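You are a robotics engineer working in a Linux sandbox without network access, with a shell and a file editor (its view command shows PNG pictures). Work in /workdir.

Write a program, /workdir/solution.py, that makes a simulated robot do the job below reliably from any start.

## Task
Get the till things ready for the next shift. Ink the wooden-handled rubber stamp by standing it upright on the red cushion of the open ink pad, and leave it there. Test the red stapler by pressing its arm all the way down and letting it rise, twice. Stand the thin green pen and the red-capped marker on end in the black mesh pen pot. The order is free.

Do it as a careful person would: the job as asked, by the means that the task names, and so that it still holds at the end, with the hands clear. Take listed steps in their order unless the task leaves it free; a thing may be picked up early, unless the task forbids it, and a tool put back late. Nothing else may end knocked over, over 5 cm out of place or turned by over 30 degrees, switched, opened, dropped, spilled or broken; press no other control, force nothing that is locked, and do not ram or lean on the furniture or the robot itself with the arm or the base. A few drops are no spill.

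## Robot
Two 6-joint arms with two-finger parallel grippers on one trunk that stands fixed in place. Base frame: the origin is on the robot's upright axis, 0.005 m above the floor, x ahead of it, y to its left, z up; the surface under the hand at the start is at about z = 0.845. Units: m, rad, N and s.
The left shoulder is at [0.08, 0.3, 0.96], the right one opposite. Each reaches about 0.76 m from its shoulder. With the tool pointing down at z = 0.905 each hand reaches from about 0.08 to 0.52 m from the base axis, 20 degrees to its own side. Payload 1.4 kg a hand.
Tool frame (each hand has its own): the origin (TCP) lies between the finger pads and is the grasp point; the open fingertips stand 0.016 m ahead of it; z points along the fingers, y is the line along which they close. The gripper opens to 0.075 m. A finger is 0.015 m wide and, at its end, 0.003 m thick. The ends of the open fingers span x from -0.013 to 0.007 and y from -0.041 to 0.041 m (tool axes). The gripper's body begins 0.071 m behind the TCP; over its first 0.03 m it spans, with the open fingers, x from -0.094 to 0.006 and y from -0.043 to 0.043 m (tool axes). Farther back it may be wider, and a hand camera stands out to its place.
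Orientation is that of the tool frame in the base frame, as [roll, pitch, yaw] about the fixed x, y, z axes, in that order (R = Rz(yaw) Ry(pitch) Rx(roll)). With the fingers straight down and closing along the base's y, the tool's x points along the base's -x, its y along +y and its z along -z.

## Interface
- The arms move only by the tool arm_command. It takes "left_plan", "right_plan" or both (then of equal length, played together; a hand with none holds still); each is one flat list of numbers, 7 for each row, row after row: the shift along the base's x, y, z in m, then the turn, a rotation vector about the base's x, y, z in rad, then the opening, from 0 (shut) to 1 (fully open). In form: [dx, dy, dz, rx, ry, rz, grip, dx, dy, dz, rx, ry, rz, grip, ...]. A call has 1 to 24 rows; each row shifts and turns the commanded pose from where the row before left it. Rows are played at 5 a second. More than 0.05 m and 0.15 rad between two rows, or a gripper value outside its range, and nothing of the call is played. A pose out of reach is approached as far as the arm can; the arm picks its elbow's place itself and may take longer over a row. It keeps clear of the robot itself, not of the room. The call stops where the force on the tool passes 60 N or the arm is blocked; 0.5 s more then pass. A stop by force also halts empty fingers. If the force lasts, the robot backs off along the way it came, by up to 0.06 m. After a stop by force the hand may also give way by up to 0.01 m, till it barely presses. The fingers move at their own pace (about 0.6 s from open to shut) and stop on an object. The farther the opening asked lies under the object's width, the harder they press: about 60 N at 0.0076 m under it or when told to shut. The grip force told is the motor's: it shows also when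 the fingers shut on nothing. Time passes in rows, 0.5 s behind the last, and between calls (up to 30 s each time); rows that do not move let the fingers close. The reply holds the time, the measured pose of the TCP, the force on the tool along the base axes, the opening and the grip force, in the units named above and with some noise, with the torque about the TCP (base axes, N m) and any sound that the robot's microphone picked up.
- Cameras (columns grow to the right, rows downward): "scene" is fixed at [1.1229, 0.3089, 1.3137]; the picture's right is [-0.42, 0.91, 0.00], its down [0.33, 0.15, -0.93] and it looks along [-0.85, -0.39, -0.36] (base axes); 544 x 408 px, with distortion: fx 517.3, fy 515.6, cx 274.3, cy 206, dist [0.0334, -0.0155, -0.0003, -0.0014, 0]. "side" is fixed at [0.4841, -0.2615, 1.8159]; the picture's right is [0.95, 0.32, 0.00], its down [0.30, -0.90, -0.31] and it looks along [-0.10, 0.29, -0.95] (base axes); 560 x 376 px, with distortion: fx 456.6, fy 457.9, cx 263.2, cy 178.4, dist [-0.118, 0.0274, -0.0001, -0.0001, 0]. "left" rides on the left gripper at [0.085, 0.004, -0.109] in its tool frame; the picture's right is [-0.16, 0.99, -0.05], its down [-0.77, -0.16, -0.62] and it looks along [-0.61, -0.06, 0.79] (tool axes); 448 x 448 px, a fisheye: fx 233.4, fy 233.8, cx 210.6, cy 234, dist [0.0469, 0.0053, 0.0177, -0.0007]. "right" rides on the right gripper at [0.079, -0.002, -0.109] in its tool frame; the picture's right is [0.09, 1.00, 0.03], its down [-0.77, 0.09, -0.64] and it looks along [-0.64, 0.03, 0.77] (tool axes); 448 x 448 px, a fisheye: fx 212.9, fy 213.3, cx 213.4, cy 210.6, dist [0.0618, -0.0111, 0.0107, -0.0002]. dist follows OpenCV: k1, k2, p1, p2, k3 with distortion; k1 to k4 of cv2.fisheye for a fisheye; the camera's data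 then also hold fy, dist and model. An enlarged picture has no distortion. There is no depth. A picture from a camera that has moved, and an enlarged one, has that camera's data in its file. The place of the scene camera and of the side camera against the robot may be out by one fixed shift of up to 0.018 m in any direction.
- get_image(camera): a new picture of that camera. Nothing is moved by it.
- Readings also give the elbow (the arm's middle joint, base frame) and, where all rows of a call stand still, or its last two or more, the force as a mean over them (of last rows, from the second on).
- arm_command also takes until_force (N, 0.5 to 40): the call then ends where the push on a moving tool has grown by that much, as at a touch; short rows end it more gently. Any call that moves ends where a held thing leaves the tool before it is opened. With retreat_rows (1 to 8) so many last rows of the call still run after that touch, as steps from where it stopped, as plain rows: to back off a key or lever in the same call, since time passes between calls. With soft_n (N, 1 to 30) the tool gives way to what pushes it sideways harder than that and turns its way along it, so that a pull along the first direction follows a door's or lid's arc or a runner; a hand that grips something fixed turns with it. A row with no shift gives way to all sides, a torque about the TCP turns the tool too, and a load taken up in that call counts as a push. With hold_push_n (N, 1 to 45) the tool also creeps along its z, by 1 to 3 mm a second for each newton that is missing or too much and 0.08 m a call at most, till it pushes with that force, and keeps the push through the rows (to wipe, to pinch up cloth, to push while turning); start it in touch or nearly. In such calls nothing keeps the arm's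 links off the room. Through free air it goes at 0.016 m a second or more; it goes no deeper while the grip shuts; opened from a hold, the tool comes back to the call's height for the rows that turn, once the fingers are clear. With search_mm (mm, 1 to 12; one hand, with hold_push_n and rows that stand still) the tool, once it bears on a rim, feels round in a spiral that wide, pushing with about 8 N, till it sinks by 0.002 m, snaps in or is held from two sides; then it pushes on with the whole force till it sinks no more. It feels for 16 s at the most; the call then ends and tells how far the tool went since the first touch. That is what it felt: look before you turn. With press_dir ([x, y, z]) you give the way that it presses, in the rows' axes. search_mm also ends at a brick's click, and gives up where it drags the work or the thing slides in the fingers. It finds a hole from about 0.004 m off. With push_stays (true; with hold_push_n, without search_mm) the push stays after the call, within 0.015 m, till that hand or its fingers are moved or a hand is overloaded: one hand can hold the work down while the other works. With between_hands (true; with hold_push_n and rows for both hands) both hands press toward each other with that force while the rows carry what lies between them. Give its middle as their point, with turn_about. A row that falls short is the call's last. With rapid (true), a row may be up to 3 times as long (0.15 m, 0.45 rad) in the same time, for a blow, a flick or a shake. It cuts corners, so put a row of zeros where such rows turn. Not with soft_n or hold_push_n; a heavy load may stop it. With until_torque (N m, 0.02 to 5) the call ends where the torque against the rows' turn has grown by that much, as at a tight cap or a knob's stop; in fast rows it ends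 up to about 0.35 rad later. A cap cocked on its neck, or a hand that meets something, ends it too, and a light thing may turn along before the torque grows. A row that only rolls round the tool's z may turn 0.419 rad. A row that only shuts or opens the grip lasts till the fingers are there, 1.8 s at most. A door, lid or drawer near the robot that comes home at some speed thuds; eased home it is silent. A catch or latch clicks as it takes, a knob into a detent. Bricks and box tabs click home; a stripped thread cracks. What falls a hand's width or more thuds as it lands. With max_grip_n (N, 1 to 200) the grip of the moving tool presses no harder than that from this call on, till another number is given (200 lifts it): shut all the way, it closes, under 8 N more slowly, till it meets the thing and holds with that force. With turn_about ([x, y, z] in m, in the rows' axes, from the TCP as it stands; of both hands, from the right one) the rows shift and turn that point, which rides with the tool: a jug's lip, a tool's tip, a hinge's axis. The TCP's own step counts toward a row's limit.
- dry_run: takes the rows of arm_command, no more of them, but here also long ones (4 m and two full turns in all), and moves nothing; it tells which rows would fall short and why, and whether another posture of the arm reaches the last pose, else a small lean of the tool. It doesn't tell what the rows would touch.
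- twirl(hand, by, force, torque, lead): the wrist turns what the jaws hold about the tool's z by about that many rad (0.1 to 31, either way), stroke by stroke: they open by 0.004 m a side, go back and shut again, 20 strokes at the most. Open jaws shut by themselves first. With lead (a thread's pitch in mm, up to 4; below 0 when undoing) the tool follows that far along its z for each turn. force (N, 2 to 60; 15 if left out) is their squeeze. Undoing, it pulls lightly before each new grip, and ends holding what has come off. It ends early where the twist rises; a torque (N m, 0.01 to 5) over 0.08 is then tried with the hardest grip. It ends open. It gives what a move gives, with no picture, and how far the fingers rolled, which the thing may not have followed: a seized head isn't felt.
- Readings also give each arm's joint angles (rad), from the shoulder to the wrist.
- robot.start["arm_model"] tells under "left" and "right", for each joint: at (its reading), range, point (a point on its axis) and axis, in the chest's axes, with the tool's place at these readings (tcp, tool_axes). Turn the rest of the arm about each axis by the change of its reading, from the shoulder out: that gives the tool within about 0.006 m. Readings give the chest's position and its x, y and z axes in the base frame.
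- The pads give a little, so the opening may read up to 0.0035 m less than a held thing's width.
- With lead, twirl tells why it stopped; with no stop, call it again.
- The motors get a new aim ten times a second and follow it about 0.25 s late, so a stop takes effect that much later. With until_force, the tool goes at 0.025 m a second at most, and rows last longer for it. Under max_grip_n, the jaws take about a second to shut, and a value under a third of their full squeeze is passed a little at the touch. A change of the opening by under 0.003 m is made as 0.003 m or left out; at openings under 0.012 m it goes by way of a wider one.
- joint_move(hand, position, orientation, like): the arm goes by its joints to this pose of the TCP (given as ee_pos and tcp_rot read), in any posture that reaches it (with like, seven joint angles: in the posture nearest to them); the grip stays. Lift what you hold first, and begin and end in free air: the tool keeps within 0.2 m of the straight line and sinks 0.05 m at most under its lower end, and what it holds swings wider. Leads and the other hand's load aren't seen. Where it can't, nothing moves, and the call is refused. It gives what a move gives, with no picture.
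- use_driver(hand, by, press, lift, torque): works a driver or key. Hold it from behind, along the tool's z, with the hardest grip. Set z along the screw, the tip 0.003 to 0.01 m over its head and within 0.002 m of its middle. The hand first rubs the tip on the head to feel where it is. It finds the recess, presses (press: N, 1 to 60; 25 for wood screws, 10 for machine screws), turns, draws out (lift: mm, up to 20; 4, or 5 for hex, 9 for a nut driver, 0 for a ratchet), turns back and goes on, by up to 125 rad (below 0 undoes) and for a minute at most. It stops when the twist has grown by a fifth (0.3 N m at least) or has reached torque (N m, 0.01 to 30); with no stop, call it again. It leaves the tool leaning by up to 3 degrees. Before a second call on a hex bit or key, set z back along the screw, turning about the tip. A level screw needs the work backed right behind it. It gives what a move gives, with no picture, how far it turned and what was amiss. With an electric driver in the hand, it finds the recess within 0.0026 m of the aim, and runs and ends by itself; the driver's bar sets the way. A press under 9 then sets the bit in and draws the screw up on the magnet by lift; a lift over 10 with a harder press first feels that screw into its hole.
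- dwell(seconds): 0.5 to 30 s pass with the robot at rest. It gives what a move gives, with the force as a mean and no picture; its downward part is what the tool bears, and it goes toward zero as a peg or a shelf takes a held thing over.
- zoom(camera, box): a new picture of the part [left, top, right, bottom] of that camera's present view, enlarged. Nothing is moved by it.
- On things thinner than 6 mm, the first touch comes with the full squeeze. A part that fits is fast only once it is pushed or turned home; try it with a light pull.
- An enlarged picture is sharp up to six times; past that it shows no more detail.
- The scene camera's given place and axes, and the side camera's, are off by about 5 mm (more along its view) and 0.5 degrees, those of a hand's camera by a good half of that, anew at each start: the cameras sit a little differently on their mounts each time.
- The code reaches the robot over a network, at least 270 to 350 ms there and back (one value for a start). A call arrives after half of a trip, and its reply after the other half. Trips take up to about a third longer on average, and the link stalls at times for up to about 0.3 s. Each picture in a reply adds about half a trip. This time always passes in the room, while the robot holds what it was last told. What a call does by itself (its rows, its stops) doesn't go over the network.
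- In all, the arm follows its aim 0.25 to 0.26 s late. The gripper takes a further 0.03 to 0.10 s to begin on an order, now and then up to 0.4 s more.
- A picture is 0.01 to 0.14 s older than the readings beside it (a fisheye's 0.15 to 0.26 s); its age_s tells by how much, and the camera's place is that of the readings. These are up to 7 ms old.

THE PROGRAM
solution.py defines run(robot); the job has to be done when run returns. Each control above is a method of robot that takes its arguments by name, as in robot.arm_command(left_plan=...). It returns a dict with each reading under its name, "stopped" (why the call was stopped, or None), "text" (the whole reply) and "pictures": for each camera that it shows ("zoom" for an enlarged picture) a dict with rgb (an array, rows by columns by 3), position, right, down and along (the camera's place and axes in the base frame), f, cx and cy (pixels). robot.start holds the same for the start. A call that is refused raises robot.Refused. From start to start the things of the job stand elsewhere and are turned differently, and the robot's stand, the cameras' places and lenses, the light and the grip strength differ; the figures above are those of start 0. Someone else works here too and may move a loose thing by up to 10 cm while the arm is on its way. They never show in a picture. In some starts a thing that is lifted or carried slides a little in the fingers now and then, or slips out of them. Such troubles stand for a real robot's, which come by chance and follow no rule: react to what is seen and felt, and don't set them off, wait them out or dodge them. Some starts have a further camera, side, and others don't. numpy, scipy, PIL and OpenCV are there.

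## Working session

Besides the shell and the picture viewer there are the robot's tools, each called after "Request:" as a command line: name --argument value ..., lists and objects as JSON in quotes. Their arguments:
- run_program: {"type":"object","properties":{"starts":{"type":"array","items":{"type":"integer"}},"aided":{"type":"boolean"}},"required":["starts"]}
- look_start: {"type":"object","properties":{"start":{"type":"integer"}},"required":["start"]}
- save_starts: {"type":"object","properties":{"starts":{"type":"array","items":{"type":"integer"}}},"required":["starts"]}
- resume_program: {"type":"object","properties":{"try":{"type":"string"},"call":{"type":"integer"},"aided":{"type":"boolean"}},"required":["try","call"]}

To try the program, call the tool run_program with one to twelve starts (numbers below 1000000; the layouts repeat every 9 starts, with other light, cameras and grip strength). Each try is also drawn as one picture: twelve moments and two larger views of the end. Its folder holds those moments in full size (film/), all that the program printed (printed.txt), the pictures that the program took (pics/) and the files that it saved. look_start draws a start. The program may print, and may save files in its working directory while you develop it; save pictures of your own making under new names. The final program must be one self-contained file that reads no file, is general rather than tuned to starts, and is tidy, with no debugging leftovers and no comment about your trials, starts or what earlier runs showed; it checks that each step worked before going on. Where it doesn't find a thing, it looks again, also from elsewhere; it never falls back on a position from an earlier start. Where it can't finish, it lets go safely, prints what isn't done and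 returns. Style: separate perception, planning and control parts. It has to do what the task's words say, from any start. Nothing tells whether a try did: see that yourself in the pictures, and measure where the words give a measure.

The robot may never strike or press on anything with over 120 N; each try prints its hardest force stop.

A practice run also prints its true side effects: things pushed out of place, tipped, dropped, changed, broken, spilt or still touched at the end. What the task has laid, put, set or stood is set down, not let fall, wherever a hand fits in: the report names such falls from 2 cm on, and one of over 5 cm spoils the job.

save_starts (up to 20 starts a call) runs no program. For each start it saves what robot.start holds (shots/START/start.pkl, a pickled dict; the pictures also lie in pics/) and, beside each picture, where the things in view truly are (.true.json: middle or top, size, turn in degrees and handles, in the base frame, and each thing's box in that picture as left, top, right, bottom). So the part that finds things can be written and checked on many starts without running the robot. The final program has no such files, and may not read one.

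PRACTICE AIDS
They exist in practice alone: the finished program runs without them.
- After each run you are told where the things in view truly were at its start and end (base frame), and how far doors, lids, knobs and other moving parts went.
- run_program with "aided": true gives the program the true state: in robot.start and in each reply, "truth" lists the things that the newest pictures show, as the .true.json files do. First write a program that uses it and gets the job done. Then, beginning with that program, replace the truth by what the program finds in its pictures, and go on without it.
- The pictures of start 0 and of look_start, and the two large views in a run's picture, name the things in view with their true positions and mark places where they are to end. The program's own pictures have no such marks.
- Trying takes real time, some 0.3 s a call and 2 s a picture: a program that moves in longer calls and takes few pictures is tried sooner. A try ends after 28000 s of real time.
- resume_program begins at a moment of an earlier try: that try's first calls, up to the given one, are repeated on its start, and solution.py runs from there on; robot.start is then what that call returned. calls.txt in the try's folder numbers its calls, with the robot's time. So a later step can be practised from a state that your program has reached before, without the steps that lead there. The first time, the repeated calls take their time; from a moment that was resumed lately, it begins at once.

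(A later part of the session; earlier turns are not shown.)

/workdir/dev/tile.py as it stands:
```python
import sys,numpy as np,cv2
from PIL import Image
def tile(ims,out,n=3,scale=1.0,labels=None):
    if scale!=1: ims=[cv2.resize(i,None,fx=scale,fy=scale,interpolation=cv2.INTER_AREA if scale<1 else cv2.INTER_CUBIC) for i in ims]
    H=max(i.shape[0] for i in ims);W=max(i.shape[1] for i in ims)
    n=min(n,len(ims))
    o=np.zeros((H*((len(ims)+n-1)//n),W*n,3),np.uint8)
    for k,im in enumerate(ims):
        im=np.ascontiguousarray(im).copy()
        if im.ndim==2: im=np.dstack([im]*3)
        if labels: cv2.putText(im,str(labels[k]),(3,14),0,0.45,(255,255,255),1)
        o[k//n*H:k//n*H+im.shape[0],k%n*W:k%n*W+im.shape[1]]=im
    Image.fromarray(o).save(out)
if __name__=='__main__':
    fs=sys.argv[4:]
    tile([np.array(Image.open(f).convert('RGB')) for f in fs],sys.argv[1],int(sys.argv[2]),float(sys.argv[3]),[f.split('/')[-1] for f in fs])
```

```bash
cd /workdir; cat src/f_eyes.py src/d_search.py
```

```text
# ======================================================================================================
# Perception: taking pictures and keeping the estimate up to date
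# ======================================================================================================

JOB_THINGS = ("pad", "stapler", "stamp", "pot", "marker", "pen")

# How far a thing may move between two looks, from usually to at worst: at rest, and in the fingers (tool axes).
NUDGES = [spread(1.5, 0.1, 0.1, 1), spread(18, 0.1, 0.1, 6), spread(12, 5, 7, 7)]
SLIDES = [np.array([shift, 0.0003, shift, 0.5 * DEG, swing * DEG, 0.5 * DEG])
          for shift, swing in ((0.002, 2), (0.008, 12), (0.012, 40))]


def is_lying(thing):
    return thing.name != "stamp" or thing.rot[2, 2] < 0.6


def stands_on_end(thing):
    return thing.name in PENS and abs(thing.rot[2, 0]) > 0.6


def in_pot(pen, pot):
    off = pen.pos - pot.pos
    return stands_on_end(pen) and np.linalg.norm(off * FLAT) < POT_BORE * pot.size and off[2] < 0.092


def settled(thing, counter):
    """The thing as it comes to rest when it is let go."""
    if thing.name in PENS and not stands_on_end(thing):
        height = counter + thing.shape.rest * thing.size
        return replace(thing, pos=thing.pos * FLAT + height * UP, rot=turn(thing.yaw * UP))
    return thing if is_lying(thing) else replace(thing, rot=turn(thing.yaw * UP))


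def on_cushion(stamp, pad):
    """Whether the stamp stands upright with its whole face inside the cushion's edge."""
    corners = stamp.place([(x, y, 0) for x in (-0.029, 0.029) for y in (-0.014, 0.014)])
    inside = np.abs((corners - pad.pos) @ pad.rot)[:, :2] < np.array([0.05, 0.031]) * pad.size
    return stamp.rot[2, 2] > np.cos(8 * DEG) and inside.all()


class Eyes:
    def __init__(self, robot, belief, arms):
        self.robot, self.belief, self.arms = robot, belief, arms
        self.fixed = {camera: View(camera, picture) for camera, picture in robot.start["pictures"].items()
                      if camera not in SIDES}
        self.handled = set()

    def picture(self, camera):
        view = View(camera, self.robot.get_image(camera=camera)["pictures"][camera])
        view.pos, view.rot = self.belief.camera(view)
        return view

    def close_ups(self, name):
        """An enlarged picture of a thing from each fixed camera that has it in view."""
        points, views = self.belief.thing(name).place(SHAPES[name].points), []
        for camera, whole in self.fixed.items():
            whole.pos, whole.rot = self.belief.camera(whole)
            if whole.shows(points).mean() < 0.25:
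                continue
            pixels, full = whole.project(points), np.array([whole.width, whole.height])
            span = np.ptp(pixels, axis=0) + 0.1 / whole.grain(points.mean(0))
            half = full * np.clip((span / full).max(), 1 / 5, 1) / 2
            middle = np.clip((pixels.min(0) + pixels.max(0)) / 2, half, full - half)
            box = [int(v) for v in (*(middle - half), *(middle + half))]
            views.append(View(camera, self.robot.zoom(camera=camera, box=box)["pictures"]["zoom"]))
            views[-1].pos, views[-1].rot = whole.pos, whole.rot
        return views

    def solids(self, belief, view, name):
        """Convex pieces of the robot and of other things that may hide a thing."""
        if name == "fingers":
            return []
        pieces = [thing.place(points) for thing in belief.things(name, "pad", "pot") for _, points in thing.shape.parts]
        for side, arm in self.arms.items():
            pos, rot = belief.hand(side)
            hand = arm.body.pieces(arm.gap)
            balls = [np.column_stack([pos + b[:, :3] @ rot.T, b[:, 3]]) for b in hand]
            balls = balls[:3] if view.camera == side else balls + arm.body.links(arm.joints)
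            pieces += [(b[:, None, :3] + b[:, None, 3:] * np.vstack([np.eye(3), -np.eye(3)])).reshape(-1, 3)
                       for b in balls]
        return pieces

    def weigh(self, belief, view, name):
        """Takes a view into `belief` if it bears the thing out.  Gives a vote: above 0 for, below 0 against."""
        thing = belief.thing(name)
        view.pos, view.rot = belief.camera(view)
        grazing = name == "pad" and unit(view.pos - thing.middle)[2] < 0.2
        result = None
        if view.grain(thing.middle) < 0.003 and not grazing:
            result = fit(belief, view, name, self.solids(belief, view, name))
        if result is None or result[1].seen < 0.3:
            return 0.0
        fitted, edges = result
        behind_mesh = belief.knows("pot") and in_pot(thing, belief.thing("pot"))
        vote = edges.seen * (edges.support - 0.5 + 0.1 * behind_mesh - 0.1 * max(fitted.surprise(belief) - 4.5, 0))
        TRACE("fit", view, name, belief, fitted, edges, vote)
        if vote > 0:
            belief.adopt(fitted)
        return vote if vote > 0 else max(vote, -0.4) * edges.lit

    def confirm(self, name, views):
        """Whether the views show the thing where it was or close by; its pose is brought up to date if so."""
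        best, best_score = None, 0.05
        for rank, doubt in enumerate(SLIDES if self.belief.holder(name) else NUDGES):
            if rank == 2 and best_score > 0.3:
                break
            belief = self.belief.copy()
            belief.loosen(name, doubt)
            votes = [self.weigh(belief, view, name) for view in views]
            score = sum(votes) + max(votes) - 0.05 * np.sqrt(rank) * (2 + np.count_nonzero(votes))
            TRACE("confirm", name, rank, float(score))
            if score > best_score:
                best, best_score = belief, score
        if best:
            self.belief.adopt(best)
        return bool(best)

    def glance(self, side, *but):
        """A picture from a hand; what shows in it tells where that hand truly is."""
        view = self.picture(side)
        if self.arms[side].gap > 0.074:
            self.belief.put(Thing("fingers", *self.belief.hand(side)), spread(0.3, 0.3, 0.1, 0.1), side)
            self.weigh(self.belief, view, "fingers")
        resting = [thing for thing in self.belief.things(*but)
                   if not self.belief.holder(thing.name) and not stands_on_end(thing)]
        view.misses = [thing.name for thing in sorted(resting, key=lambda t: np.linalg.norm(t.middle - view.pos))
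                       if self.weigh(self.belief, view, thing.name) < -0.15]
        return view

    def overview(self, *but):
        """Whole pictures from all cameras, the steepest first."""
        fixed = sorted(self.fixed, key=lambda camera: self.fixed[camera].rot[2, 2])
        return [self.picture(camera) for camera in fixed] + [self.glance(side, *but) for side in SIDES]

    def trial(self, thing, doubt, views):
        """The belief that results if a thing is taken to be about there, and how the views vote on that."""
        belief = self.belief.copy()
        belief.put(thing, doubt)
        vote = self.weigh(belief, views[0], thing.name)
        if vote > 0:
            vote += sum(self.weigh(belief, view, thing.name) for view in views[1:])
        TRACE("guess", thing.name, thing, vote)
        return belief, vote

    def find(self, name, views):
        """Searches the counter for a thing and checks each find against all views."""
        best, best_vote = None, 0.25
        for (unusual, poses), view in itertools.product(enumerate(resting_poses(name)), views):
            doubt, handicap = (spread(25, 8, 7, 8), 0.15) if unusual else (spread(25, 0.3, 0.3, 8), 0)
            view.pos, view.rot = self.belief.camera(view)
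            solids = self.solids(self.belief, view, name)
            for guess in search(view, name, self.belief.counter, solids, self.belief.size(name), poses):
                for thing in [guess] if unusual else look_alikes(guess):
                    belief, vote = self.trial(thing, doubt, sorted(views, key=lambda other: other is not view))
                    if vote - handicap > best_vote:
                        best, best_vote = belief, vote - handicap
            if best_vote > 0.6:
                break
        if best:
            self.belief.adopt(best)
        return bool(best)

    def find_in_pot(self, name, views):
        """Looks for a pen that stands in the pot, leaning on its rim."""
        pot = self.belief.thing("pot")
        tries, aim = standing_poses(name, self.belief.size(name), pot), pot.place(0.065 * UP)
        scores = np.zeros((len(views), len(tries)))
        for row, view in zip(scores, views):
            view.pos, view.rot = self.belief.camera(view)
            if view.shows(aim):
                patch = Patch(view, aim, 0.1, max(view.grain(aim), 0.0018))
                patch.hide(self.solids(self.belief, view, name))
                broadside = [np.linalg.norm(np.cross(thing.rot[:, 0], unit(aim - view.pos))) for thing in tries]
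                row[:] = (np.array([patch.slide(thing, 0.003)[0] for thing in tries]) - 0.2) * ramp(broadside, 0, 0.5)
        trials = [self.trial(tries[k], spread(4, 2, 4, 4), [views[n] for n in np.argsort(-scores[:, k])])
                  for k in {scores.sum(0).argmax(), *scores.argmax(1)}]
        belief, vote = max(trials, key=lambda trial: trial[1])
        TRACE("in pot", name, belief.thing(name), vote, views)
        expected = self.belief.knows(name) and in_pot(self.belief.thing(name), pot)
        found = vote > (0.05 if expected else 0.2) and in_pot(belief.thing(name), pot)
        if found:
            self.belief.adopt(belief)
        return found

    def locate(self, name, views):
        """Finds a thing by whatever means, beginning with where it was last."""
        known = self.belief.knows(name)
        if known and not stands_on_end(self.belief.thing(name)) and self.confirm(name, views):
            return True
        if name in self.handled and name in PENS and self.belief.knows("pot"):
            if self.find_in_pot(name, views[-2:] + self.close_ups("pot")):
                return True
        return self.find(name, views)

    def note_grasp(self, side, thing):
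        """The thing now rides in a hand, whose fingers have drawn it to their middle."""
        self.handled.add(thing.name)
        pos, rot = self.belief.hand(side)
        axis = thing.rot[:, 2 if thing.name == "stamp" else 0]
        pinch = thing.pos + axis * ((pos - thing.pos) @ axis)
        off = rot[:, 1] * ((pinch - pos) @ rot[:, 1])
        twist = turn(unit(np.cross(rot[:, 1], axis)) * np.arcsin(axis @ rot[:, 1]) * (thing.name in PENS))
        TRACE("grasp", off * 1000, axis @ rot[:, 1] / DEG, (pinch - pos) @ rot * 1000)
        self.belief.put(replace(thing, pos=pinch - off + twist @ (thing.pos - pinch), rot=twist @ thing.rot),
                        spread(1, 1, 2, 2), side)

    def note_release(self, thing):
        """The thing now rests where the hand had it."""
        self.belief.put(settled(thing, self.belief.counter), spread(4, 2, 1.5, 3))

# ======================================================================================================
# Perception: searching the counter
# ======================================================================================================

WORK_AREA = np.array([(x, y) for x in np.arange(0.25, 0.86, 0.05) for y in np.arange(-0.6, 0.51, 0.05)])


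def resting_poses(name):
    """For each way that a thing may rest, the usual one first: its orientations, each with its origin's height."""
    shape = SHAPES[name]

    def turned(height, *tilts):
        period = shape.period if not np.any(tilts) else 2 * np.pi
        yaws = np.arange(0, period + 1e-9, 0.01 / shape.radius)
        return [(turn(yaw * UP) @ turn(np.multiply(tilt, DEG)), height) for tilt in tilts for yaw in yaws]

    yield turned(shape.rest, (0, 0, 0))
    if name == "stamp":
        yield turned(0.012, (0, 0, 0))
        yield turned(0.016, (90, 0, 0))
        yield turned(0.034, (0, 108, 0))
    elif name in PENS:
        for tilt in (12, 30, 50):
            yield turned(shape.rest + shape.radius * np.sin(tilt * DEG), (0, tilt, 0), (0, -tilt, 0))
        yield turned(shape.rest + POT_RIM, (0, 0, 0))


def standing_poses(name, size, pot):
    """Poses of a pen with either end on the pot's floor and its side on the rim."""
    shape = SHAPES[name]
    half, room = shape.points[:, 0].max() * size, POT_BORE * pot.size - shape.rest * size
    steps = np.linspace(-room, room, 7)
    feet = [np.array([x, y, POT_FLOOR]) for x in steps for y in steps if np.hypot(x, y) < 1.06 * room]
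    poses = []
    for foot, angle, sign in itertools.product(feet, np.arange(0, 360, 15) * DEG, (1, -1)):
        axis = unit([room * np.cos(angle), room * np.sin(angle), POT_RIM * pot.size] - foot)
        poses.append(Thing(name, pot.pos + foot + half * axis, frame_along(sign * axis), size))
    return poses


def look_alikes(thing):
    """The thing, and the same turned end for end about its largest coloured piece if that differs."""
    if thing.shape.period <= np.pi:
        return [thing]
    pivot, flip = thing.place([-0.02, 0, 0]), turn(np.pi * UP)
    pivot = thing.middle if thing.name == "stapler" else pivot
    return [thing, replace(thing, pos=pivot + flip @ (thing.pos - pivot), rot=flip @ thing.rot)]


def worth_a_look(patch, name):
    """Whether the thing's colours show near the middle of the patch."""
    n = int((0.03 + 0.5 * SHAPES[name].radius) / patch.grain)
    middle = (slice(max(patch.half - n, 0), patch.half + n + 1),) * 2
    return all(((patch.likeness[colour] * patch.clear)[middle] > 0.8).sum() * patch.grain ** 2 > 0.012 ** 2
               for colour, _ in SHAPES[name].parts)


def search(view, name, counter, solids, size, poses):
    """The likeliest poses of a thing on the counter in one view, best first."""
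    shape, found = SHAPES[name], []
    for x, y in WORK_AREA:
        tries = [Thing(name, np.array([x, y, counter + height * size]), rot, size) for rot, height in poses]
        aim = np.mean([thing.middle for thing in tries], 0)
        if not view.shows(aim) or view.grain(aim) > 0.0035:
            continue
        patch = Patch(view, aim, shape.radius * size + 0.035, max(view.grain(aim), 0.0018))
        if not worth_a_look(patch, name):
            continue
        patch.hide(solids)
        score, shift, thing = max(((*patch.slide(thing, 0.03), thing) for thing in tries), key=lambda m: m[0])
        ray = view.rot @ patch.rays(patch.half + shift)
        moved = view.pos + ray * (aim[2] - view.pos[2]) / min(ray[2], -1e-3) - aim
        if np.linalg.norm(moved) < 0.06:
            found.append((score, replace(thing, pos=thing.pos + moved * FLAT)))
    best = []
    for score, thing in sorted(found, key=lambda m: -m[0]):
        if all(np.linalg.norm(thing.pos - other.pos) > 0.03 for _, other in best):
            best.append((score, thing))
    return [thing for score, thing in best[:3] if score > max(0.45, best[0][0] - 0.2)]
```

```bash
cd /workdir; cat src/b_shapes.py src/c_view.py
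```

```text
# ======================================================================================================
# Perception: what the things look like
# ======================================================================================================

def lathe(profile, axis):
    """Points of a solid of revolution; `profile` holds (place along the axis, radius) in mm."""
    angle = np.linspace(0, 2 * np.pi, 36, endpoint=False)
    rings = [np.stack([np.full(36, place), radius * np.cos(angle), radius * np.sin(angle)], 1)
             for place, radius in profile]
    return np.roll(np.concatenate(rings), axis, axis=1) / 1000


def rounded(half_a, half_b, radius):
    """Points round a rectangle with rounded corners."""
    angle = np.linspace(0, np.pi / 2, 5)
    arc = np.stack([half_a - radius + radius * np.cos(angle), half_b - radius + radius * np.sin(angle)], 1)
    return np.concatenate([arc * sign for sign in itertools.product((1, -1), repeat=2)])


def slab(length, width, corner, levels):
    """Points of a level block; `levels` holds (height, inset), all in mm."""
    return np.concatenate([np.insert(rounded(length / 2 - inset, width / 2 - inset, corner), 2, z, axis=1)
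                           for z, inset in levels]) / 1000


def beam(sections):
    """Points of a bar along x; `sections` holds (x, half width, bottom, top, edge radius) in mm."""
    return np.concatenate([np.insert(rounded(half, (top - low) / 2, edge) + [0, (top + low) / 2], 0, x, axis=1)
                           for x, half, low, top, edge in sections]) / 1000


def finger_parts(sections):
    """Both open fingers; `sections` holds (z, x of the straight edge, x of the slanted edge, thickness) in mm."""
    rings = np.array([[(a, 37.5, z), (a, 37.5 + t, z), (b, 37.5, z), (b, 37.5 + t / 2, z)] for z, a, b, t in sections])
    colours = ["dark"] * (len(rings) - 2) + ["unused"]
    return tuple((colour, rings[k:k + 2].reshape(-1, 3) * [1, sign, 1] / 1000)
                 for sign in (1, -1) for k, colour in enumerate(colours))


@dataclass(frozen=True, eq=False)
class Shape:
    """A kind of thing at its usual size.  Its x axis runs lengthwise, its z axis up."""
    parts: tuple            # (colour, points of a convex piece)
    bulk: tuple             # boxes to keep clear of: (middle, half sizes, corner radius)
    period: float           # turn about z after which it looks the same (0: round)
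    size_spread: float      # by how much the size may differ
    rest: float = 0.0       # height of the origin over what it rests on
    see_through: bool = False

    @cached_property
    def points(self):
        return np.concatenate([points for _, points in self.parts])

    @cached_property
    def middle(self):
        return (self.points.min(0) + self.points.max(0)) / 2

    @cached_property
    def radius(self):
        return np.linalg.norm(self.points - self.middle, axis=1).max()


STAPLER_ARM = [(-73, 8, 43.5, 53, 4.5), (-69.5, 15.4, 44, 53.7, 4.8), (-55, 17.8, 40.2, 56, 7.8),
               (-30, 18.6, 38.2, 56.4, 8.3), (0, 18.5, 35, 53.7, 8.3), (30, 18.3, 30, 48.6, 8.3),
               (65.5, 17.1, 23.6, 40.4, 8.3), (69.5, 10.3, 25, 36.6, 5.7)]

SHAPES = {
    "stamp": Shape(
        parts=(("wood", slab(62, 32, 4.5, [(3.5, 1), (5, 0), (15, 0), (17, 2)])),
               ("wood", lathe([(17, 9.7), (34, 6.8)], 2)),
               ("wood", lathe([(34, 6.8), (43, 9.9)], 2)),
               ("wood", lathe([(43, 9.9), (56, 15), (62, 15.2), (68, 13.2), (73, 9.8), (76.5, 4), (78, 0.5)], 2))),
        bulk=(((0, 0, 0.009), (0.031, 0.016, 0.009), 0.003), ((0, 0, 0.039), (0.015, 0.015, 0.039), 0.015)),
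        period=np.pi, size_spread=0.02),
    "pad": Shape(
        parts=(("red", slab(100, 62.2, 1.5, [(14, 0)])),),
        bulk=(((0, 0, 0.008), (0.055, 0.036, 0.008), 0.003), ((0, 0, 0.005), (0.055, 0.108, 0.005), 0.003)),
        period=np.pi, size_spread=0.02),
    "stapler": Shape(
        parts=(("red", beam(STAPLER_ARM[:4])), ("red", beam(STAPLER_ARM[3:5])), ("red", beam(STAPLER_ARM[4:]))),
        bulk=(((-0.03, 0, 0.028), (0.046, 0.019, 0.028), 0.01), ((0.03, 0, 0.024), (0.046, 0.019, 0.024), 0.01)),
        period=2 * np.pi, size_spread=0.06),
    "marker": Shape(
        parts=(("red", lathe([(-67, 7.4), (-65.5, 8.4), (-58.7, 8.4)], 0)),
               ("white", lathe([(-58.7, 8.4), (18.8, 8.4)], 0)),
               ("red", lathe([(20.8, 9.1), (63, 9.1), (67, 7.8)], 0))),
        bulk=(((0, 0, 0), (0.067, 0.01, 0.009), 0.002),),
        period=2 * np.pi, size_spread=0.04, rest=0.009),
    "pen": Shape(
        parts=(("plain", lathe([(-70.5, 2.2), (-61.6, 2.4)], 0)),
               ("green", lathe([(-61.6, 3.5), (-58.6, 4.7), (19.3, 4.7)], 0)),
               ("plain", lathe([(19.3, 4.7), (52, 4.2), (70.5, 0.6)], 0))),
        bulk=(((0, 0, 0), (0.0705, 0.006, 0.005), 0.002),),
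        period=2 * np.pi, size_spread=0.04, rest=0.005),
    "pot": Shape(
        parts=(("black", lathe([(0, 39.5), (9.4, 39.5)], 2)),
               ("black", lathe([(96, 39.6), (97, 39.6)], 2)),
               ("black", lathe([(0, 39.2), (97, 39.2)], 2))),
        bulk=(((0, 0, 0.0505), (0.04, 0.04, 0.0505), 0.04),),
        period=0.0, size_spread=0.04, see_through=True),
    "fingers": Shape(
        parts=finger_parts([(16, 4.4, -0.6, 4), (6.8, 6.9, -11.7, 4), (-11.2, 6.9, -24.5, 7), (-31.2, 6.9, -37, 15),
                            (-60, 6.9, -90, 27)]),
        bulk=(), period=0.0, size_spread=0.001),
}
PENS = ("pen", "marker")
POT_FLOOR, POT_RIM, POT_BORE = 0.004, 0.097, 0.037
CUSHION = 0.014 * UP


@dataclass(eq=False)
class Thing:
    """A thing with its pose in the base frame."""
    name: str
    pos: np.ndarray
    rot: np.ndarray
    size: float = 1.0

    @property
    def shape(self):
        return SHAPES[self.name]

    @property
    def middle(self):
        return self.place(self.shape.middle)

    @property
    def yaw(self):
        return np.arctan2(self.rot[1, 0], self.rot[0, 0])

    def place(self, body_points):
        return self.pos + self.size * np.asarray(body_points) @ self.rot.T

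    def distance(self, other):
        """The farthest that any of its points lies from where it is in another pose."""
        return np.linalg.norm(self.place(self.shape.points) - other.place(self.shape.points), axis=1).max()


# ======================================================================================================
# Perception: pictures
# ======================================================================================================

class View:
    """One picture with its lens and the best known pose of its camera."""

    def __init__(self, camera, picture):
        self.camera, self.lens = camera, picture
        self.told = (np.array(picture["position"], float),
                     Rot.from_matrix(np.stack([picture[k] for k in ("right", "down", "along")], 1)).as_matrix())
        self.pos, self.rot = self.told
        self.levels = [np.asarray(picture["rgb"], np.float32) / 255]
        self.levels += [cv2.GaussianBlur(self.levels[0], (0, 0), 0.42 * 1.5 ** k) for k in range(1, 7)]
        self.height, self.width = self.levels[0].shape[:2]
        self.clear = np.ones((self.height, self.width), np.float32)
        if picture.get("model") == "fisheye":
            row, column = np.indices(self.clear.shape)
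            self.clear[np.hypot(column - picture["cx"], row - picture["cy"]) > 0.55 * self.width] = 0

    def pixels(self, rays):
        """Pixel places of directions given in the camera's axes."""
        lens = self.lens
        x, y, z = np.moveaxis(rays, -1, 0)
        k = lens.get("dist")
        if lens.get("model") == "fisheye":
            off = np.maximum(np.hypot(x, y), 1e-9)
            angle = np.minimum(np.arctan2(off, z), 1.6)
            gain = angle * np.polyval([*k[3::-1], 1], angle ** 2) / off
            x, y = x * gain, y * gain
        else:
            x, y = np.clip([x, y] / np.maximum(z, 1e-3), -3, 3)
            if k is not None:
                r2 = np.minimum(x * x + y * y, 1.0)
                gain = np.polyval([k[4], k[1], k[0], 1], r2)
                x, y = (x * gain + 2 * k[2] * x * y + k[3] * (r2 + 2 * x * x),
                        y * gain + k[2] * (r2 + 2 * y * y) + 2 * k[3] * x * y)
        return np.stack([lens["cx"] + lens["f"] * x, lens["cy"] + lens.get("fy", lens["f"]) * y], -1)

    def project(self, points):
        return self.pixels((np.asarray(points) - self.pos) @ self.rot)

    def shows(self, points):
        column, row = np.moveaxis(np.rint(self.project(points)).astype(int), -1, 0)
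        inside = (column >= 0) & (column < self.width) & (row >= 0) & (row < self.height)
        return inside & (self.clear[row.clip(0, self.height - 1), column.clip(0, self.width - 1)] > 0)

    def grain(self, point):
        """Size of one pixel at a point, in m."""
        return np.linalg.norm(point - self.pos) / self.lens["f"]


def colour_likeness(lab, ground):
    """How well each pixel fits each colour name, from 0 to 1, beside a background of colour `ground`."""
    light, a, b = np.moveaxis(lab, -1, 0)
    hue, chroma, shade = np.arctan2(b, a) / DEG, np.hypot(a, b), ramp(np.hypot(a, b), 25, 10)
    return {
        "red": ramp(a - 0.2 * b - 0.4 * max(ground[1], 0), 1, 9),
        "green": ramp(-a - 0.1 * b + 0.5 * ground[1], 2, 9),
        "white": ramp(light - 0.6 * ground[0], 8, 26) * ramp(np.abs(a), 26, 16) * ramp(chroma - 0.5 * light, 14, 4),
        "wood": ramp(chroma / (light + 8), 0.18, 0.36) * ramp(hue + shade * 30, 32, 46) * ramp(hue, 102, 90),
        "black": ramp(chroma - 0.5 * np.hypot(*ground[1:]), 20, 10) * ramp(light - ground[0], 24, 10),
        "dark": np.ones_like(light),
        "plain": np.ones_like(light),
    }


# How L, a and b change on leaving a piece, for the colours where that is known.
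OUTWARD_STEP = {"red": (0, -1, 0), "green": (0, 1, 0), "white": (-1, 0, 0), "dark": (1, 0, 0.6)}


def sample(image, pixels):
    """Values of an image between its pixels, for a two-dimensional array of places."""
    return cv2.remap(image, pixels.astype(np.float32), None, cv2.INTER_LINEAR)


def saturate(strength):
    return strength ** 2 / (strength ** 2 + 1.3 ** 2)


class Patch:
    """A square, undistorted cut-out of a view, aimed at a point and `grain` metres to the pixel there."""

    def __init__(self, view, aim, radius, grain):
        self.view, self.grain = view, grain
        self.half = int(np.ceil(radius / grain))
        ahead = (aim - view.pos) @ view.rot
        self.focal = np.linalg.norm(ahead) / grain
        across = unit(np.cross([0, 1, 0], ahead))
        self.frame = np.stack([across, np.cross(unit(ahead), across), unit(ahead)], 1)
        row, column = np.indices((2 * self.half + 1,) * 2)
        source = view.pixels(self.rays(np.stack([column, row], -1))).astype(np.float32)
        level = int(np.clip(np.rint(np.log(grain / view.grain(aim)) / np.log(1.5)), 0, len(view.levels) - 1))
        self.rgb = cv2.remap(view.levels[level], source, None, cv2.INTER_LINEAR, borderMode=cv2.BORDER_REPLICATE)
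        self.clear = cv2.remap(view.clear, source, None, cv2.INTER_NEAREST)
        self.lab = cv2.GaussianBlur(cv2.cvtColor(self.rgb, cv2.COLOR_RGB2Lab), (0, 0), 0.7)
        self.slopes = [cv2.Scharr(self.lab, -1, 1 - k, k) / 32 for k in (0, 1)]
        self.likeness = colour_likeness(self.lab, np.median(self.lab[::3, ::3].reshape(-1, 3), axis=0))
        self.maps = {}

    def rays(self, pixels):
        """Directions, in the camera's axes, of patch pixels."""
        flat = (pixels - self.half) / self.focal
        return np.concatenate([flat, np.ones_like(flat[..., :1])], -1) @ self.frame.T

    def project(self, points):
        local = (points - self.view.pos) @ self.view.rot @ self.frame
        return self.half + self.focal * local[..., :2] / np.maximum(local[..., 2:], 0.01)

    def outline(self, thing, spacing):
        """Evenly spaced samples of the visible outline: body points, pixels, outward normals, colours."""
        hulls = []
        for colour, body in thing.shape.parts:
            world = thing.place(body)
            pixels = self.project(world).astype(np.float32)
            order = cv2.convexHull(pixels, returnPoints=False)[:, 0]
            order = np.append(order, order[0])
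            sides = np.diff(pixels[order], axis=0)
            hulls.append((colour, body[order], pixels[order], unit(sides[:, ::-1] * [1, -1]),
                          np.linalg.norm(sides, axis=1), world.mean(0)))
        found = []
        for index, (colour, body, corners, normals, lengths, middle) in enumerate(hulls):
            run = np.append(0, np.cumsum(lengths))
            count = max(int(run[-1] * self.grain / spacing), 4)
            at = (np.arange(count) + 0.5) * run[-1] / count
            side = np.searchsorted(run, at).clip(1, len(lengths)) - 1
            share = ((at - run[side]) / np.maximum(lengths[side], 1e-9))[:, None]
            points = body[side] + share * (body[side + 1] - body[side])
            pixels, keep = self.project(thing.place(points)), np.full(count, colour != "unused")
            for other, (colour2, _, corners2, normals2, _, middle2) in enumerate(hulls):
                in_front = (middle2 - middle) @ ((middle + middle2) / 2 - self.view.pos) < 0
                if other != index and not thing.shape.see_through and (colour2 in (colour, "unused") or in_front):
                    outside = (pixels @ normals2.T - (corners2[:-1] * normals2).sum(1)).max(1)
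                    keep &= outside > 0.0003 / self.grain
            found.append((points[keep], pixels[keep], normals[side][keep], np.full(keep.sum(), colour)))
        return [np.concatenate(column) for column in zip(*found)]

    def hide(self, solids):
        """Marks what convex solids cover, unless they stand well behind the point aimed at."""
        for points in solids:
            local = (points - self.view.pos) @ self.view.rot @ self.frame
            if 0.01 < local[:, 2].mean() < self.focal * self.grain + 0.03:
                pixels = self.project(points).clip(-5000, 5000).astype(np.int32)
                cv2.fillConvexPoly(self.clear, cv2.convexHull(pixels), 0)

    def edge_strength(self, colour, pixels, normals, smear=(0,)):
        """How clearly a piece of that colour ends at these places, facing the way of the normals."""
        along = normals[..., ::-1] * [1, -1]
        dx, dy = (np.mean([sample(slope, pixels + k * along) for k in smear], 0) for slope in self.slopes)
        across = dx * normals[..., :1] + dy * normals[..., 1:]
        squared = (across ** 2).sum(-1)
        facing = squared / ((dx ** 2 + dy ** 2).sum(-1) + 1e-6)
        if colour in OUTWARD_STEP:
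            step = np.maximum(across @ np.float32(OUTWARD_STEP[colour]), 0)
        else:
            step = np.sqrt(squared) * (1.6 if colour == "black" else 1.0)
        return step * facing ** 4, sample(self.likeness[colour], pixels - 1.7 * normals)

    def evidence_map(self, colour, direction):
        """Evidence at each pixel for an edge facing one of sixteen ways, widened by a pixel."""
        if (colour, direction) not in self.maps:
            normal = np.array([np.cos(direction * np.pi / 8), np.sin(direction * np.pi / 8)], np.float32)
            pixels = np.stack(np.indices(self.clear.shape, np.float32)[::-1], -1)
            strength, likeness = self.edge_strength(colour, pixels, normal)
            sharp = (saturate(strength) * likeness).astype(np.float32)
            wide = 0.3 * sharp + 0.7 * cv2.dilate(sharp, np.ones((3, 3)))
            self.maps[colour, direction] = np.pad(np.where(self.clear > 0, wide, 0.2), self.half)
        return self.maps[colour, direction]

    def slide(self, thing, reach):
        """Slides the thing's outline over the patch; gives the best score and its shift in pixels."""
        _, pixels, normals, colours = self.outline(thing, max(0.004, 2.5 * self.grain))
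        n = min(int(np.ceil(reach / self.grain)), self.half)
        directions = np.rint(np.arctan2(normals[:, 1], normals[:, 0]) * 8 / np.pi).astype(int) % 16
        places = np.rint(pixels).astype(int).clip(0, 2 * self.half) + self.half
        weights = np.where(colours == "plain", 0.4, 1.0)
        total = np.zeros((2 * n + 1,) * 2, np.float32)
        for (x, y), direction, colour, weight in zip(places, directions, colours, weights):
            total += weight * self.evidence_map(colour, direction)[y - n:y + n + 1, x - n:x + n + 1]
        row, column = np.unravel_index(total.argmax(), total.shape)
        return total.max() / max(weights.sum(), 1), np.array([column - n, row - n], float)

    def edges(self, thing, window):
        """Seeks the thing's edges within `window` pixels of its outline."""
        spacing = max(0.002, 1.5 * self.grain)
        points, pixels, normals, colours = self.outline(thing, spacing)
        steps = np.arange(-window - 0.5, window + 0.51, 0.25)
        offsets, evidence = np.zeros(len(points)), np.zeros(len(points))
        for colour in set(colours):
            own = colours == colour
            strength, likeness = self.edge_strength(
                colour, pixels[own, None] + steps[:, None] * normals[own, None], normals[own, None], (-1.5, 0, 1.5))
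            peak = np.pad((strength[:, 1:-1] >= strength[:, :-2]) & (strength[:, 1:-1] > strength[:, 2:]),
                          ((0, 0), (1, 1)))
            best = (peak * np.sqrt(strength) * likeness / (1 + (steps / window) ** 2)).argmax(1)
            offsets[own] = steps[best]
            evidence[own] = (peak * saturate(strength) * likeness)[np.arange(own.sum()), best]
        weights = np.where(colours == "plain", 0.4, 1.0)
        seen = weights * (sample(self.clear, pixels[None])[0] > 0.99)
        light, total = sample(self.lab, pixels[None])[0, :, 0], max(seen.sum(), 1)
        whole = max(weights.sum(), 2.8 * thing.shape.radius / spacing)
        return Edges(points, self.planes(pixels + offsets[:, None] * normals, normals), evidence * seen,
                     evidence @ seen / total, total / whole, ramp(light, 6, 24) @ seen / total)

    def planes(self, pixels, normals):
        """Normals, in the camera's axes, of the planes through the lens and these bits of edge."""
        return unit(np.cross(self.rays(pixels), self.rays(pixels + normals[:, ::-1] * [1, -1])))


@dataclass
class Edges:
    """Points of a thing, each with the plane through the lens in which it was seen."""
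    points: np.ndarray
    planes: np.ndarray
    weights: np.ndarray
    support: float = 0.0    # how much of the outline in sight the picture bears out
    seen: float = 0.0       # how much of the outline is in sight
    lit: float = 0.0        # how much of that is out of deep shadow
```

```bash
cd /workdir; cat src/e_belief.py; cat build.py dev/trace.py dev/brief.sh dev/replay.py
```

```text
# ======================================================================================================
# Perception: one joint estimate of the counter, the things and the errors of cameras and arms
# ======================================================================================================

def spread(shift, height, tilt, yaw):
    """Standard deviations of a pose, from mm and degrees."""
    return np.array([shift / 1000, shift / 1000, height / 1000, tilt * DEG, tilt * DEG, yaw * DEG])


FIXED_CAMERA_ERROR = spread(9, 9, 0.5, 0.5)
HAND_CAMERA_ERROR = spread(2.5, 2.5, 0.3, 0.3)
ARM_ERROR = spread(6, 6, 2.5, 2.5)      # lasting: a shift, and turns about the three axes of the wrist
ARM_SAG = spread(3, 3, 0.9, 0.9)        # changes with posture and load


class Belief:
    """A Kalman filter over poses.  A thing rests on the counter or rides in a hand."""

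    def __init__(self, cameras, counter, wrist_axes):
        self.wrist_axes = wrist_axes
        self.blocks, self.anchors, self.readings = {}, {}, {}
        errors = {"counter": [0.012]}
        errors.update({name: [*spread(1, 1, 1, 1), shape.size_spread] for name, shape in SHAPES.items()})
        errors.update({side + " arm": ARM_ERROR for side in SIDES})
        errors.update({side + " sag": ARM_SAG for side in SIDES})
        errors.update({camera: HAND_CAMERA_ERROR if camera in SIDES else FIXED_CAMERA_ERROR for camera in cameras})
        for name, error in errors.items():
            self.blocks[name] = np.arange(len(error)) + sum(map(len, self.blocks.values()))
        self.cov = np.diag(np.concatenate(list(errors.values())) ** 2)
        self.mean = np.zeros(len(self.cov))
        self.mean[0] = counter

    def copy(self):
        twin = object.__new__(Belief)
        twin.adopt(self)
        return twin

    def adopt(self, other):
        vars(self).update({name: value.copy() for name, value in vars(other).items()})

    @property
    def counter(self):
        return self.mean[0]

    def corrected(self, block, pos, rot):
        error = self.mean[self.blocks[block]]
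        return pos + error[:3], turn(error[3:6]) @ rot

    def arm_error(self, side, pos, rot):
        lasting, sag = self.mean[self.blocks[side + " arm"]], self.mean[self.blocks[side + " sag"]]
        return lasting[:3] + sag[:3], turn(self.wrist_axes[side](pos, rot) @ lasting[3:] + sag[3:])

    def hand(self, side):
        """Where a tool truly is."""
        return self.as_true(side, *self.readings[side])

    def as_true(self, side, pos, rot):
        shift, twist = self.arm_error(side, pos, rot)
        return pos + shift, twist @ rot

    def as_read(self, side, pos, rot):
        """What an arm reads when its tool is truly at these poses."""
        shift, twist = self.arm_error(side, pos, rot)
        return pos - shift, np.swapaxes(twist, -1, -2) @ rot

    def camera(self, view):
        if view.camera not in SIDES:
            return self.corrected(view.camera, *view.told)
        read_pos, read_rot = self.readings[view.camera]
        pos, rot = self.corrected(view.camera, (view.told[0] - read_pos) @ read_rot, read_rot.T @ view.told[1])
        hand_pos, hand_rot = self.hand(view.camera)
        return hand_pos + hand_rot @ pos, hand_rot @ rot

    def thing(self, name):
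        pos, rot, holder = self.anchors[name]
        size = self.size(name)
        if holder is None:
            return Thing(name, *self.corrected(name, pos * [1, 1, size] + self.counter * UP, rot), size)
        pos, rot = self.corrected(name, turn(self.mean[self.blocks[name][3:6]]) @ pos, rot)
        hand_pos, hand_rot = self.hand(holder)
        return Thing(name, hand_pos + hand_rot @ pos, hand_rot @ rot, size)

    def holder(self, name):
        return self.anchors[name][2]

    def load(self, side):
        return next((thing.name for thing in self.things() if self.holder(thing.name) == side), None)

    def knows(self, *names):
        return all(name in self.anchors for name in names)

    def forget(self, name):
        self.anchors.pop(name, None)

    def things(self, *but):
        return [self.thing(name) for name in self.anchors if name not in (*but, "fingers")]

    def size(self, name):
        return np.exp(self.mean[self.blocks[name][6]])

    def put(self, thing, error, holder=None):
        """Starts a thing's pose afresh; what is known of its size stays."""
        if holder is None:
            pos, rot = (thing.pos - self.counter * UP) / [1, 1, self.size(thing.name)], thing.rot
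        else:
            hand_pos, hand_rot = self.hand(holder)
            pos, rot = (thing.pos - hand_pos) @ hand_rot, hand_rot.T @ thing.rot
        self.anchors[thing.name] = (pos, rot, holder)
        block = self.blocks[thing.name][:6]
        self.mean[block], self.cov[block], self.cov[:, block] = 0, 0, 0
        self.loosen(thing.name, error)

    def loosen(self, block, error):
        index = self.blocks[block][:6]
        self.cov[index, index] += np.square(error) + 1e-12

    def fade(self, block, share, error):
        """Keeps only a share of an error that is known to wander within the given spread."""
        index = self.blocks[block]
        self.mean[index] *= share
        self.cov[index] *= share
        self.cov[:, index] *= share
        self.loosen(block, error * np.sqrt(1 - share ** 2))

    def in_camera(self, view, name, points):
        pos, rot = self.camera(view)
        return (self.thing(name).place(points) - pos) @ rot

    def slopes(self, view, name, points):
        """Points of a thing in the camera's axes, and how they move with each unknown."""
        base = self.in_camera(view, name, points)
        arms = [side + kind for side in SIDES for kind in (" arm", " sag") if side in (view.camera, self.holder(name))]
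        slopes = np.zeros((*base.shape, len(self.mean)))
        for k in np.concatenate([self.blocks[block] for block in ["counter", name, view.camera, *arms]]):
            self.mean[k] += 1e-5
            slopes[..., k] = (self.in_camera(view, name, points) - base) / 1e-5
            self.mean[k] -= 1e-5
        return base, slopes

    def doubt(self, view, name):
        """Standard deviation, in m, of where the thing will show across the line of sight."""
        base, slopes = self.slopes(view, name, SHAPES[name].middle)
        across = (np.eye(3) - np.outer(unit(base), unit(base))) @ slopes
        return np.sqrt(np.linalg.eigvalsh(across @ self.cov @ across.T)[-1])

    def absorb(self, prior, view, name, edges, noise):
        """One step of an iterated, outlier-proof update of `prior` by edges good to `noise` metres."""
        base, slopes = self.slopes(view, name, edges.points)
        miss, slope = (base * edges.planes).sum(1), np.einsum("nk,nks->ns", edges.planes, slopes)
        # Neighbouring samples err alike, so the whole outline counts as about twelve.
        weights = edges.weights * 12 / max(len(miss), 12) / noise ** 2 / (1 + (miss / (1.5 * noise)) ** 2)
        information = slope.T @ (slope * weights[:, None])
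        cov = np.linalg.solve(np.eye(len(self.mean)) + prior.cov @ information, prior.cov)
        self.mean = prior.mean + cov @ slope.T @ (weights * (slope @ (self.mean - prior.mean) - miss))
        self.cov = (cov + cov.T) / 2
        view.pos, view.rot = self.camera(view)

    def surprise(self, prior):
        """How many standard deviations this estimate lies from an earlier one."""
        step = self.mean - prior.mean
        return np.sqrt(max(step @ np.linalg.solve(prior.cov, step), 0))


def variants(belief, name):
    """The thing in the turns that it may well have: about its middle, or about the fingers that hold it."""
    thing, block, holder = belief.thing(name), belief.blocks[name][3:6], belief.holder(name)
    pivot, axes = belief.hand(holder) if holder else (thing.middle, np.eye(3))
    telling = (np.eye(3) - (name in PENS) * np.outer(thing.rot[:, 0], thing.rot[:, 0])) @ axes
    variances, ways = np.linalg.eigh(telling @ belief.cov[np.ix_(block, block)] @ telling.T)
    step = 0.005 / thing.shape.radius
    counts = np.rint(2 * np.sqrt(np.abs(variances)) / step)
    grid = np.array(list(itertools.product(*(np.arange(-n, n + 1) for n in counts))))
    turns = turn(step * grid[np.linalg.norm(grid / (counts + 0.5), axis=1) < 1] @ ways.T)
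    return [replace(thing, pos=pivot + twist @ (thing.pos - pivot), rot=twist @ thing.rot) for twist in turns]


def fit(prior, view, name, solids):
    """Fits a thing to a view near where it is expected.  Gives the new belief and the edges, or None."""
    belief = prior.copy()
    view.pos, view.rot = belief.camera(view)
    thing = belief.thing(name)
    if view.shows(thing.place(thing.shape.points)).mean() < 0.25:
        return None
    radius, reach = thing.shape.radius * thing.size, np.clip(3 * belief.doubt(view, name), 0.006, 0.06)
    grain = max(view.grain(thing.middle), 0.0013)
    coarse = Patch(view, thing.middle, 1.25 * radius + reach, grain)
    coarse.hide(solids)
    _, shift, match = max(((*coarse.slide(t, reach), t) for t in variants(belief, name)), key=lambda m: m[0])
    points, pixels, normals, _ = coarse.outline(match, 0.004)
    matched = Edges(points, coarse.planes(pixels + shift, normals), np.ones(len(points)))
    for noise in (8 * grain, 3 * grain, 1.5 * grain):
        belief.absorb(prior, view, name, replace(matched, weights=matched.weights * (noise / grain) ** 2), noise)
    for window in (4, 3, 3):
        belief.absorb(prior, view, name, coarse.edges(belief.thing(name), window), grain)
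    thing = belief.thing(name)
    fine = Patch(view, thing.middle, 1.25 * radius + 0.008, max(view.grain(thing.middle), 0.0006))
    fine.hide(solids)
    for window in (4, 3, 2):
        belief.absorb(prior, view, name, fine.edges(belief.thing(name), window), 0.0003 + 0.5 * fine.grain)
    edges = fine.edges(belief.thing(name), max(1.0, 0.0015 / fine.grain))
    view.pos, view.rot = prior.camera(view)
    return belief, edges

import sys,glob,re
mode=sys.argv[1]; extra=[a for a in sys.argv[2:] if a.endswith('.py')]
text='\n'.join(open(f).read() for f in sorted(glob.glob('/workdir/src/?_*.py')))
if mode=='final':
    text=re.sub(r'(?m)^\s*TRACE\(.*\n','',text)
else:
    text+=''.join('\n'+open(f).read() for f in extra)+f"\nNO_SIDE = {mode=='noside'}\n"+open('/workdir/dev/trace.py').read()
open('/workdir/solution.py','w').write(text)
compile(text,'solution.py','exec'); print(len(text.splitlines()),'lines')

# ---------------------------------------------------------------- development only
import pickle as _pickle, time as _time
np.set_printoptions(precision=3, suppress=True, linewidth=200)
_NAME = {'stamp': 'rubber stamp', 'pad': 'ink pad_top', 'pen': 'pen', 'marker': 'marker pen', 'pot': 'pen pot', 'stapler': 'stapler'}
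class _Dev:
    calls = 0; T = {}; log = []; ims = []; labels = []; robot = None; t = 0; draw = False
_print = print
class _Out: lines = []
def _say(*a):
    if _Dev.draw: _print(*a)
    else: _Out.lines.append(' '.join(map(str, a)))
def print(*a):
    _Out.lines.append(f'[{_Dev.calls}] !! ' + ' '.join(map(str, a))); _print(f'[{_Dev.calls}]', *a)
def _draw(view, th, size=200, extra=None):
    r = th.shape.radius * th.size + 0.02
    pa = Patch(view, th.middle, r, 2 * r / size); im = np.ascontiguousarray((pa.rgb.clip(0, 1) ** 0.7 * 255 * (0.5 + 0.5 * pa.clear[..., None])).astype(np.uint8))
    for t, c in ([(extra, (255, 0, 255))] if extra else []) + [(th, (0, 255, 255))]:
        for q in pa.outline(t, 0.005)[1]: cv2.circle(im, tuple(np.rint(q).astype(int).tolist()), 1, c, -1)
    return im[:size, :size]
def _err(th):
    t = _Dev.T.get(_NAME.get(th.name))
    if t is None: return ''
    c = np.array(t.get('centre', t.get('top')))
    m = th.place([0, 0, 0]) if th.name in ('pen', 'marker') else th.place([0, 0, {'stamp': .039, 'pad': .014, 'pot': .0485, 'stapler': .017}[th.name]])
    return f"err {np.round((m - c) * 1000, 1)} yaw {wrap(th.yaw - t['yaw'] * DEG, th.shape.period or 1e-6) / DEG:.1f}"
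def TRACE(kind, *a):
    if kind == 'fit':
        view, name, prior, fitted, edges, vote = a
        th = fitted.thing(name)
        text = f"#{view.lens.get('call', 0)} {view.camera[:2]} {name} s{edges.support:.2f} v{edges.seen:.2f} z{fitted.surprise(prior):.1f}"
        _say('    fit', text, f"vote {vote:.2f} size {th.size:.3f}", _err(th))
        if _Dev.draw:
            old = view.pos, view.rot; view.pos, view.rot = fitted.camera(view)
            _Dev.ims.append(_draw(view, th)); _Dev.labels.append(text); view.pos, view.rot = old
    elif kind == 'guess':
        _say('   guess', a[0], a[1].pos, f"{a[1].yaw / DEG:.0f} vote {a[2]:.2f}")
    elif kind == 'in pot':
        _say('   in pot', a[0], a[1].pos, a[1].rot[:, 0], a[2], _err(a[1]))
        if _Dev.draw:
            for v in a[3]:
                _Dev.ims.append(_draw(v, a[1])); _Dev.labels.append(f"#{v.lens.get('call', 0)} {v.camera[:2]} in pot {a[0]}")
    else:
        _say(f'[{_Dev.calls} t{_Dev.t:.0f}]', kind, *(np.round(x, 4) if isinstance(x, (float, np.ndarray)) else x for x in a))
class _Recorder:
    def __init__(self, robot):
        self._robot, self.start, self.Refused = robot, robot.start, robot.Refused
        self._note('start', {}, robot.start)
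    def _note(self, name, kw, reply):
        for t in reply.get('truth') or []: _Dev.T[t['name'] + ('_top' if 'top' in t else '')] = t
        for p in (reply.get('pictures') or {}).values(): p['call'] = _Dev.calls
        _Dev.t = reply.get('t', _Dev.t)
        if reply.get('stopped'): _say(f'[{_Dev.calls}] stopped:', reply['stopped'])
        if reply.get('sound'): _say(f'[{_Dev.calls}] sound:', reply['sound'])
        slim = dict(reply); slim['pictures'] = {c: {k: v for k, v in p.items() if k != 'rgb'} for c, p in (reply.get('pictures') or {}).items()}
        _Dev.log.append((name, kw, slim))
    def __getattr__(self, name):
        def call(**kw):
            _Dev.calls += 1
            reply = getattr(self._robot, name)(**kw)
            self._note(name, kw, reply)
            return reply
        return call
_run = run
def run(robot):
    t0 = _time.process_time()
    if NO_SIDE: robot.start['pictures'].pop('side', None)
    try: _run(_Recorder(robot))
    finally:
        print('cpu', round(_time.process_time() - t0), 'calls', _Dev.calls, 'robot time', _Dev.t)
        if not _Dev.draw: _pickle.dump(_Dev.log, open('log.pkl', 'wb')); open('trace.txt', 'w').write('\n'.join(_Out.lines) + '\n')
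#!/bin/bash
for d in "$@"; do echo "== $d"; grep -v "  fit\|guess\|confirm\|path\|step\|press \|recheck [a-z]* 0.00\|load [a-z]* True\|in pot\|\] grasp" $d/trace.txt | cut -c1-150; done
"""replay.py RUN [first last [filter]] [--own]: runs the sources against a recorded try and draws the fits between two calls."""
import sys,pickle,glob,os,re
os.environ['OMP_NUM_THREADS']='1'; os.environ['OPENBLAS_NUM_THREADS']='1'
sys.path.insert(0,'/workdir/dev')
from tile import tile
import numpy as np
from PIL import Image
class End(BaseException): pass
class Fake:
    class Refused(Exception): pass
    def __init__(s,d,last=10**6):
        s.d=d; s.log=pickle.load(open(d+'/log.pkl','rb')); s.i=0; s.last=last; s.files=iter(sorted((f for f in glob.glob(d+'/pics/*.png') if '/000_' not in f.split('pics')[-1]),key=lambda f:int(os.path.basename(f).split('_')[0]))); s.start=s.reply(0)
    def reply(s,i):
        r=s.log[i][2]
        for c,p in r['pictures'].items(): p['rgb']=np.array(Image.open(next(s.files) if i else f'{s.d}/pics/000_{c}.png').convert('RGB'))
        return r
    def __getattr__(s,name):
        def call(**kw):
            s.i+=1
            if s.i>min(s.last,len(s.log)-1): raise End('end')
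            if s.log[s.i][0]!=name or s.log[s.i][1].get('camera')!=kw.get('camera'): raise End(f'diverged at {s.i}: {name} vs {s.log[s.i][0]}')
            return s.reply(s.i)
        return call
def space(d=None,extra=()):
    g={'__name__':'sol'}; sys.modules['sol']=type(sys)('sol')
    if d: exec(compile(open(d+'/solution.py').read(),d+'/solution.py','exec'),g)
    else:
        g['NO_SIDE']=False; g['run']=None
        for f in sorted(glob.glob('/workdir/src/?_*.py'))+list(extra)+['/workdir/dev/trace.py']: exec(compile(open(f).read(),f,'exec'),g)
    g['cv2'].setNumThreads(1); g['_Dev'].draw=True
    return g
def show(g,first=0,pat='.',out='/workdir/dev/v/r.png'):
    D=g['_Dev']; keep=[k for k,l in enumerate(D.labels) if int(l.split()[0][1:])>=first and re.search(pat,l)]
    if keep:
        import cv2
        ims=[]
        for k in keep[-42:]:
            im=D.ims[k].copy(); cv2.putText(im,D.labels[k],(2,11),0,0.34,(255,255,255),1); ims.append(im)
        tile(ims,out,7 if len(ims)>12 else 4,1.0 if len(ims)>12 else 1.5)
if __name__=='__main__':
    a=[x for x in sys.argv[1:] if not x.startswith('--') and not x.endswith('.py')]
    d=a[0]; first=int(a[1]) if len(a)>1 else 0; last=int(a[2]) if len(a)>2 else 10**6
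    g=space(d if '--own' in sys.argv else None,[x for x in sys.argv[1:] if x.endswith('.py')])
    try: g['run'](Fake(d,last))
    except End as e: print(e)
    show(g,first,a[3] if len(a)>3 else '.')
```

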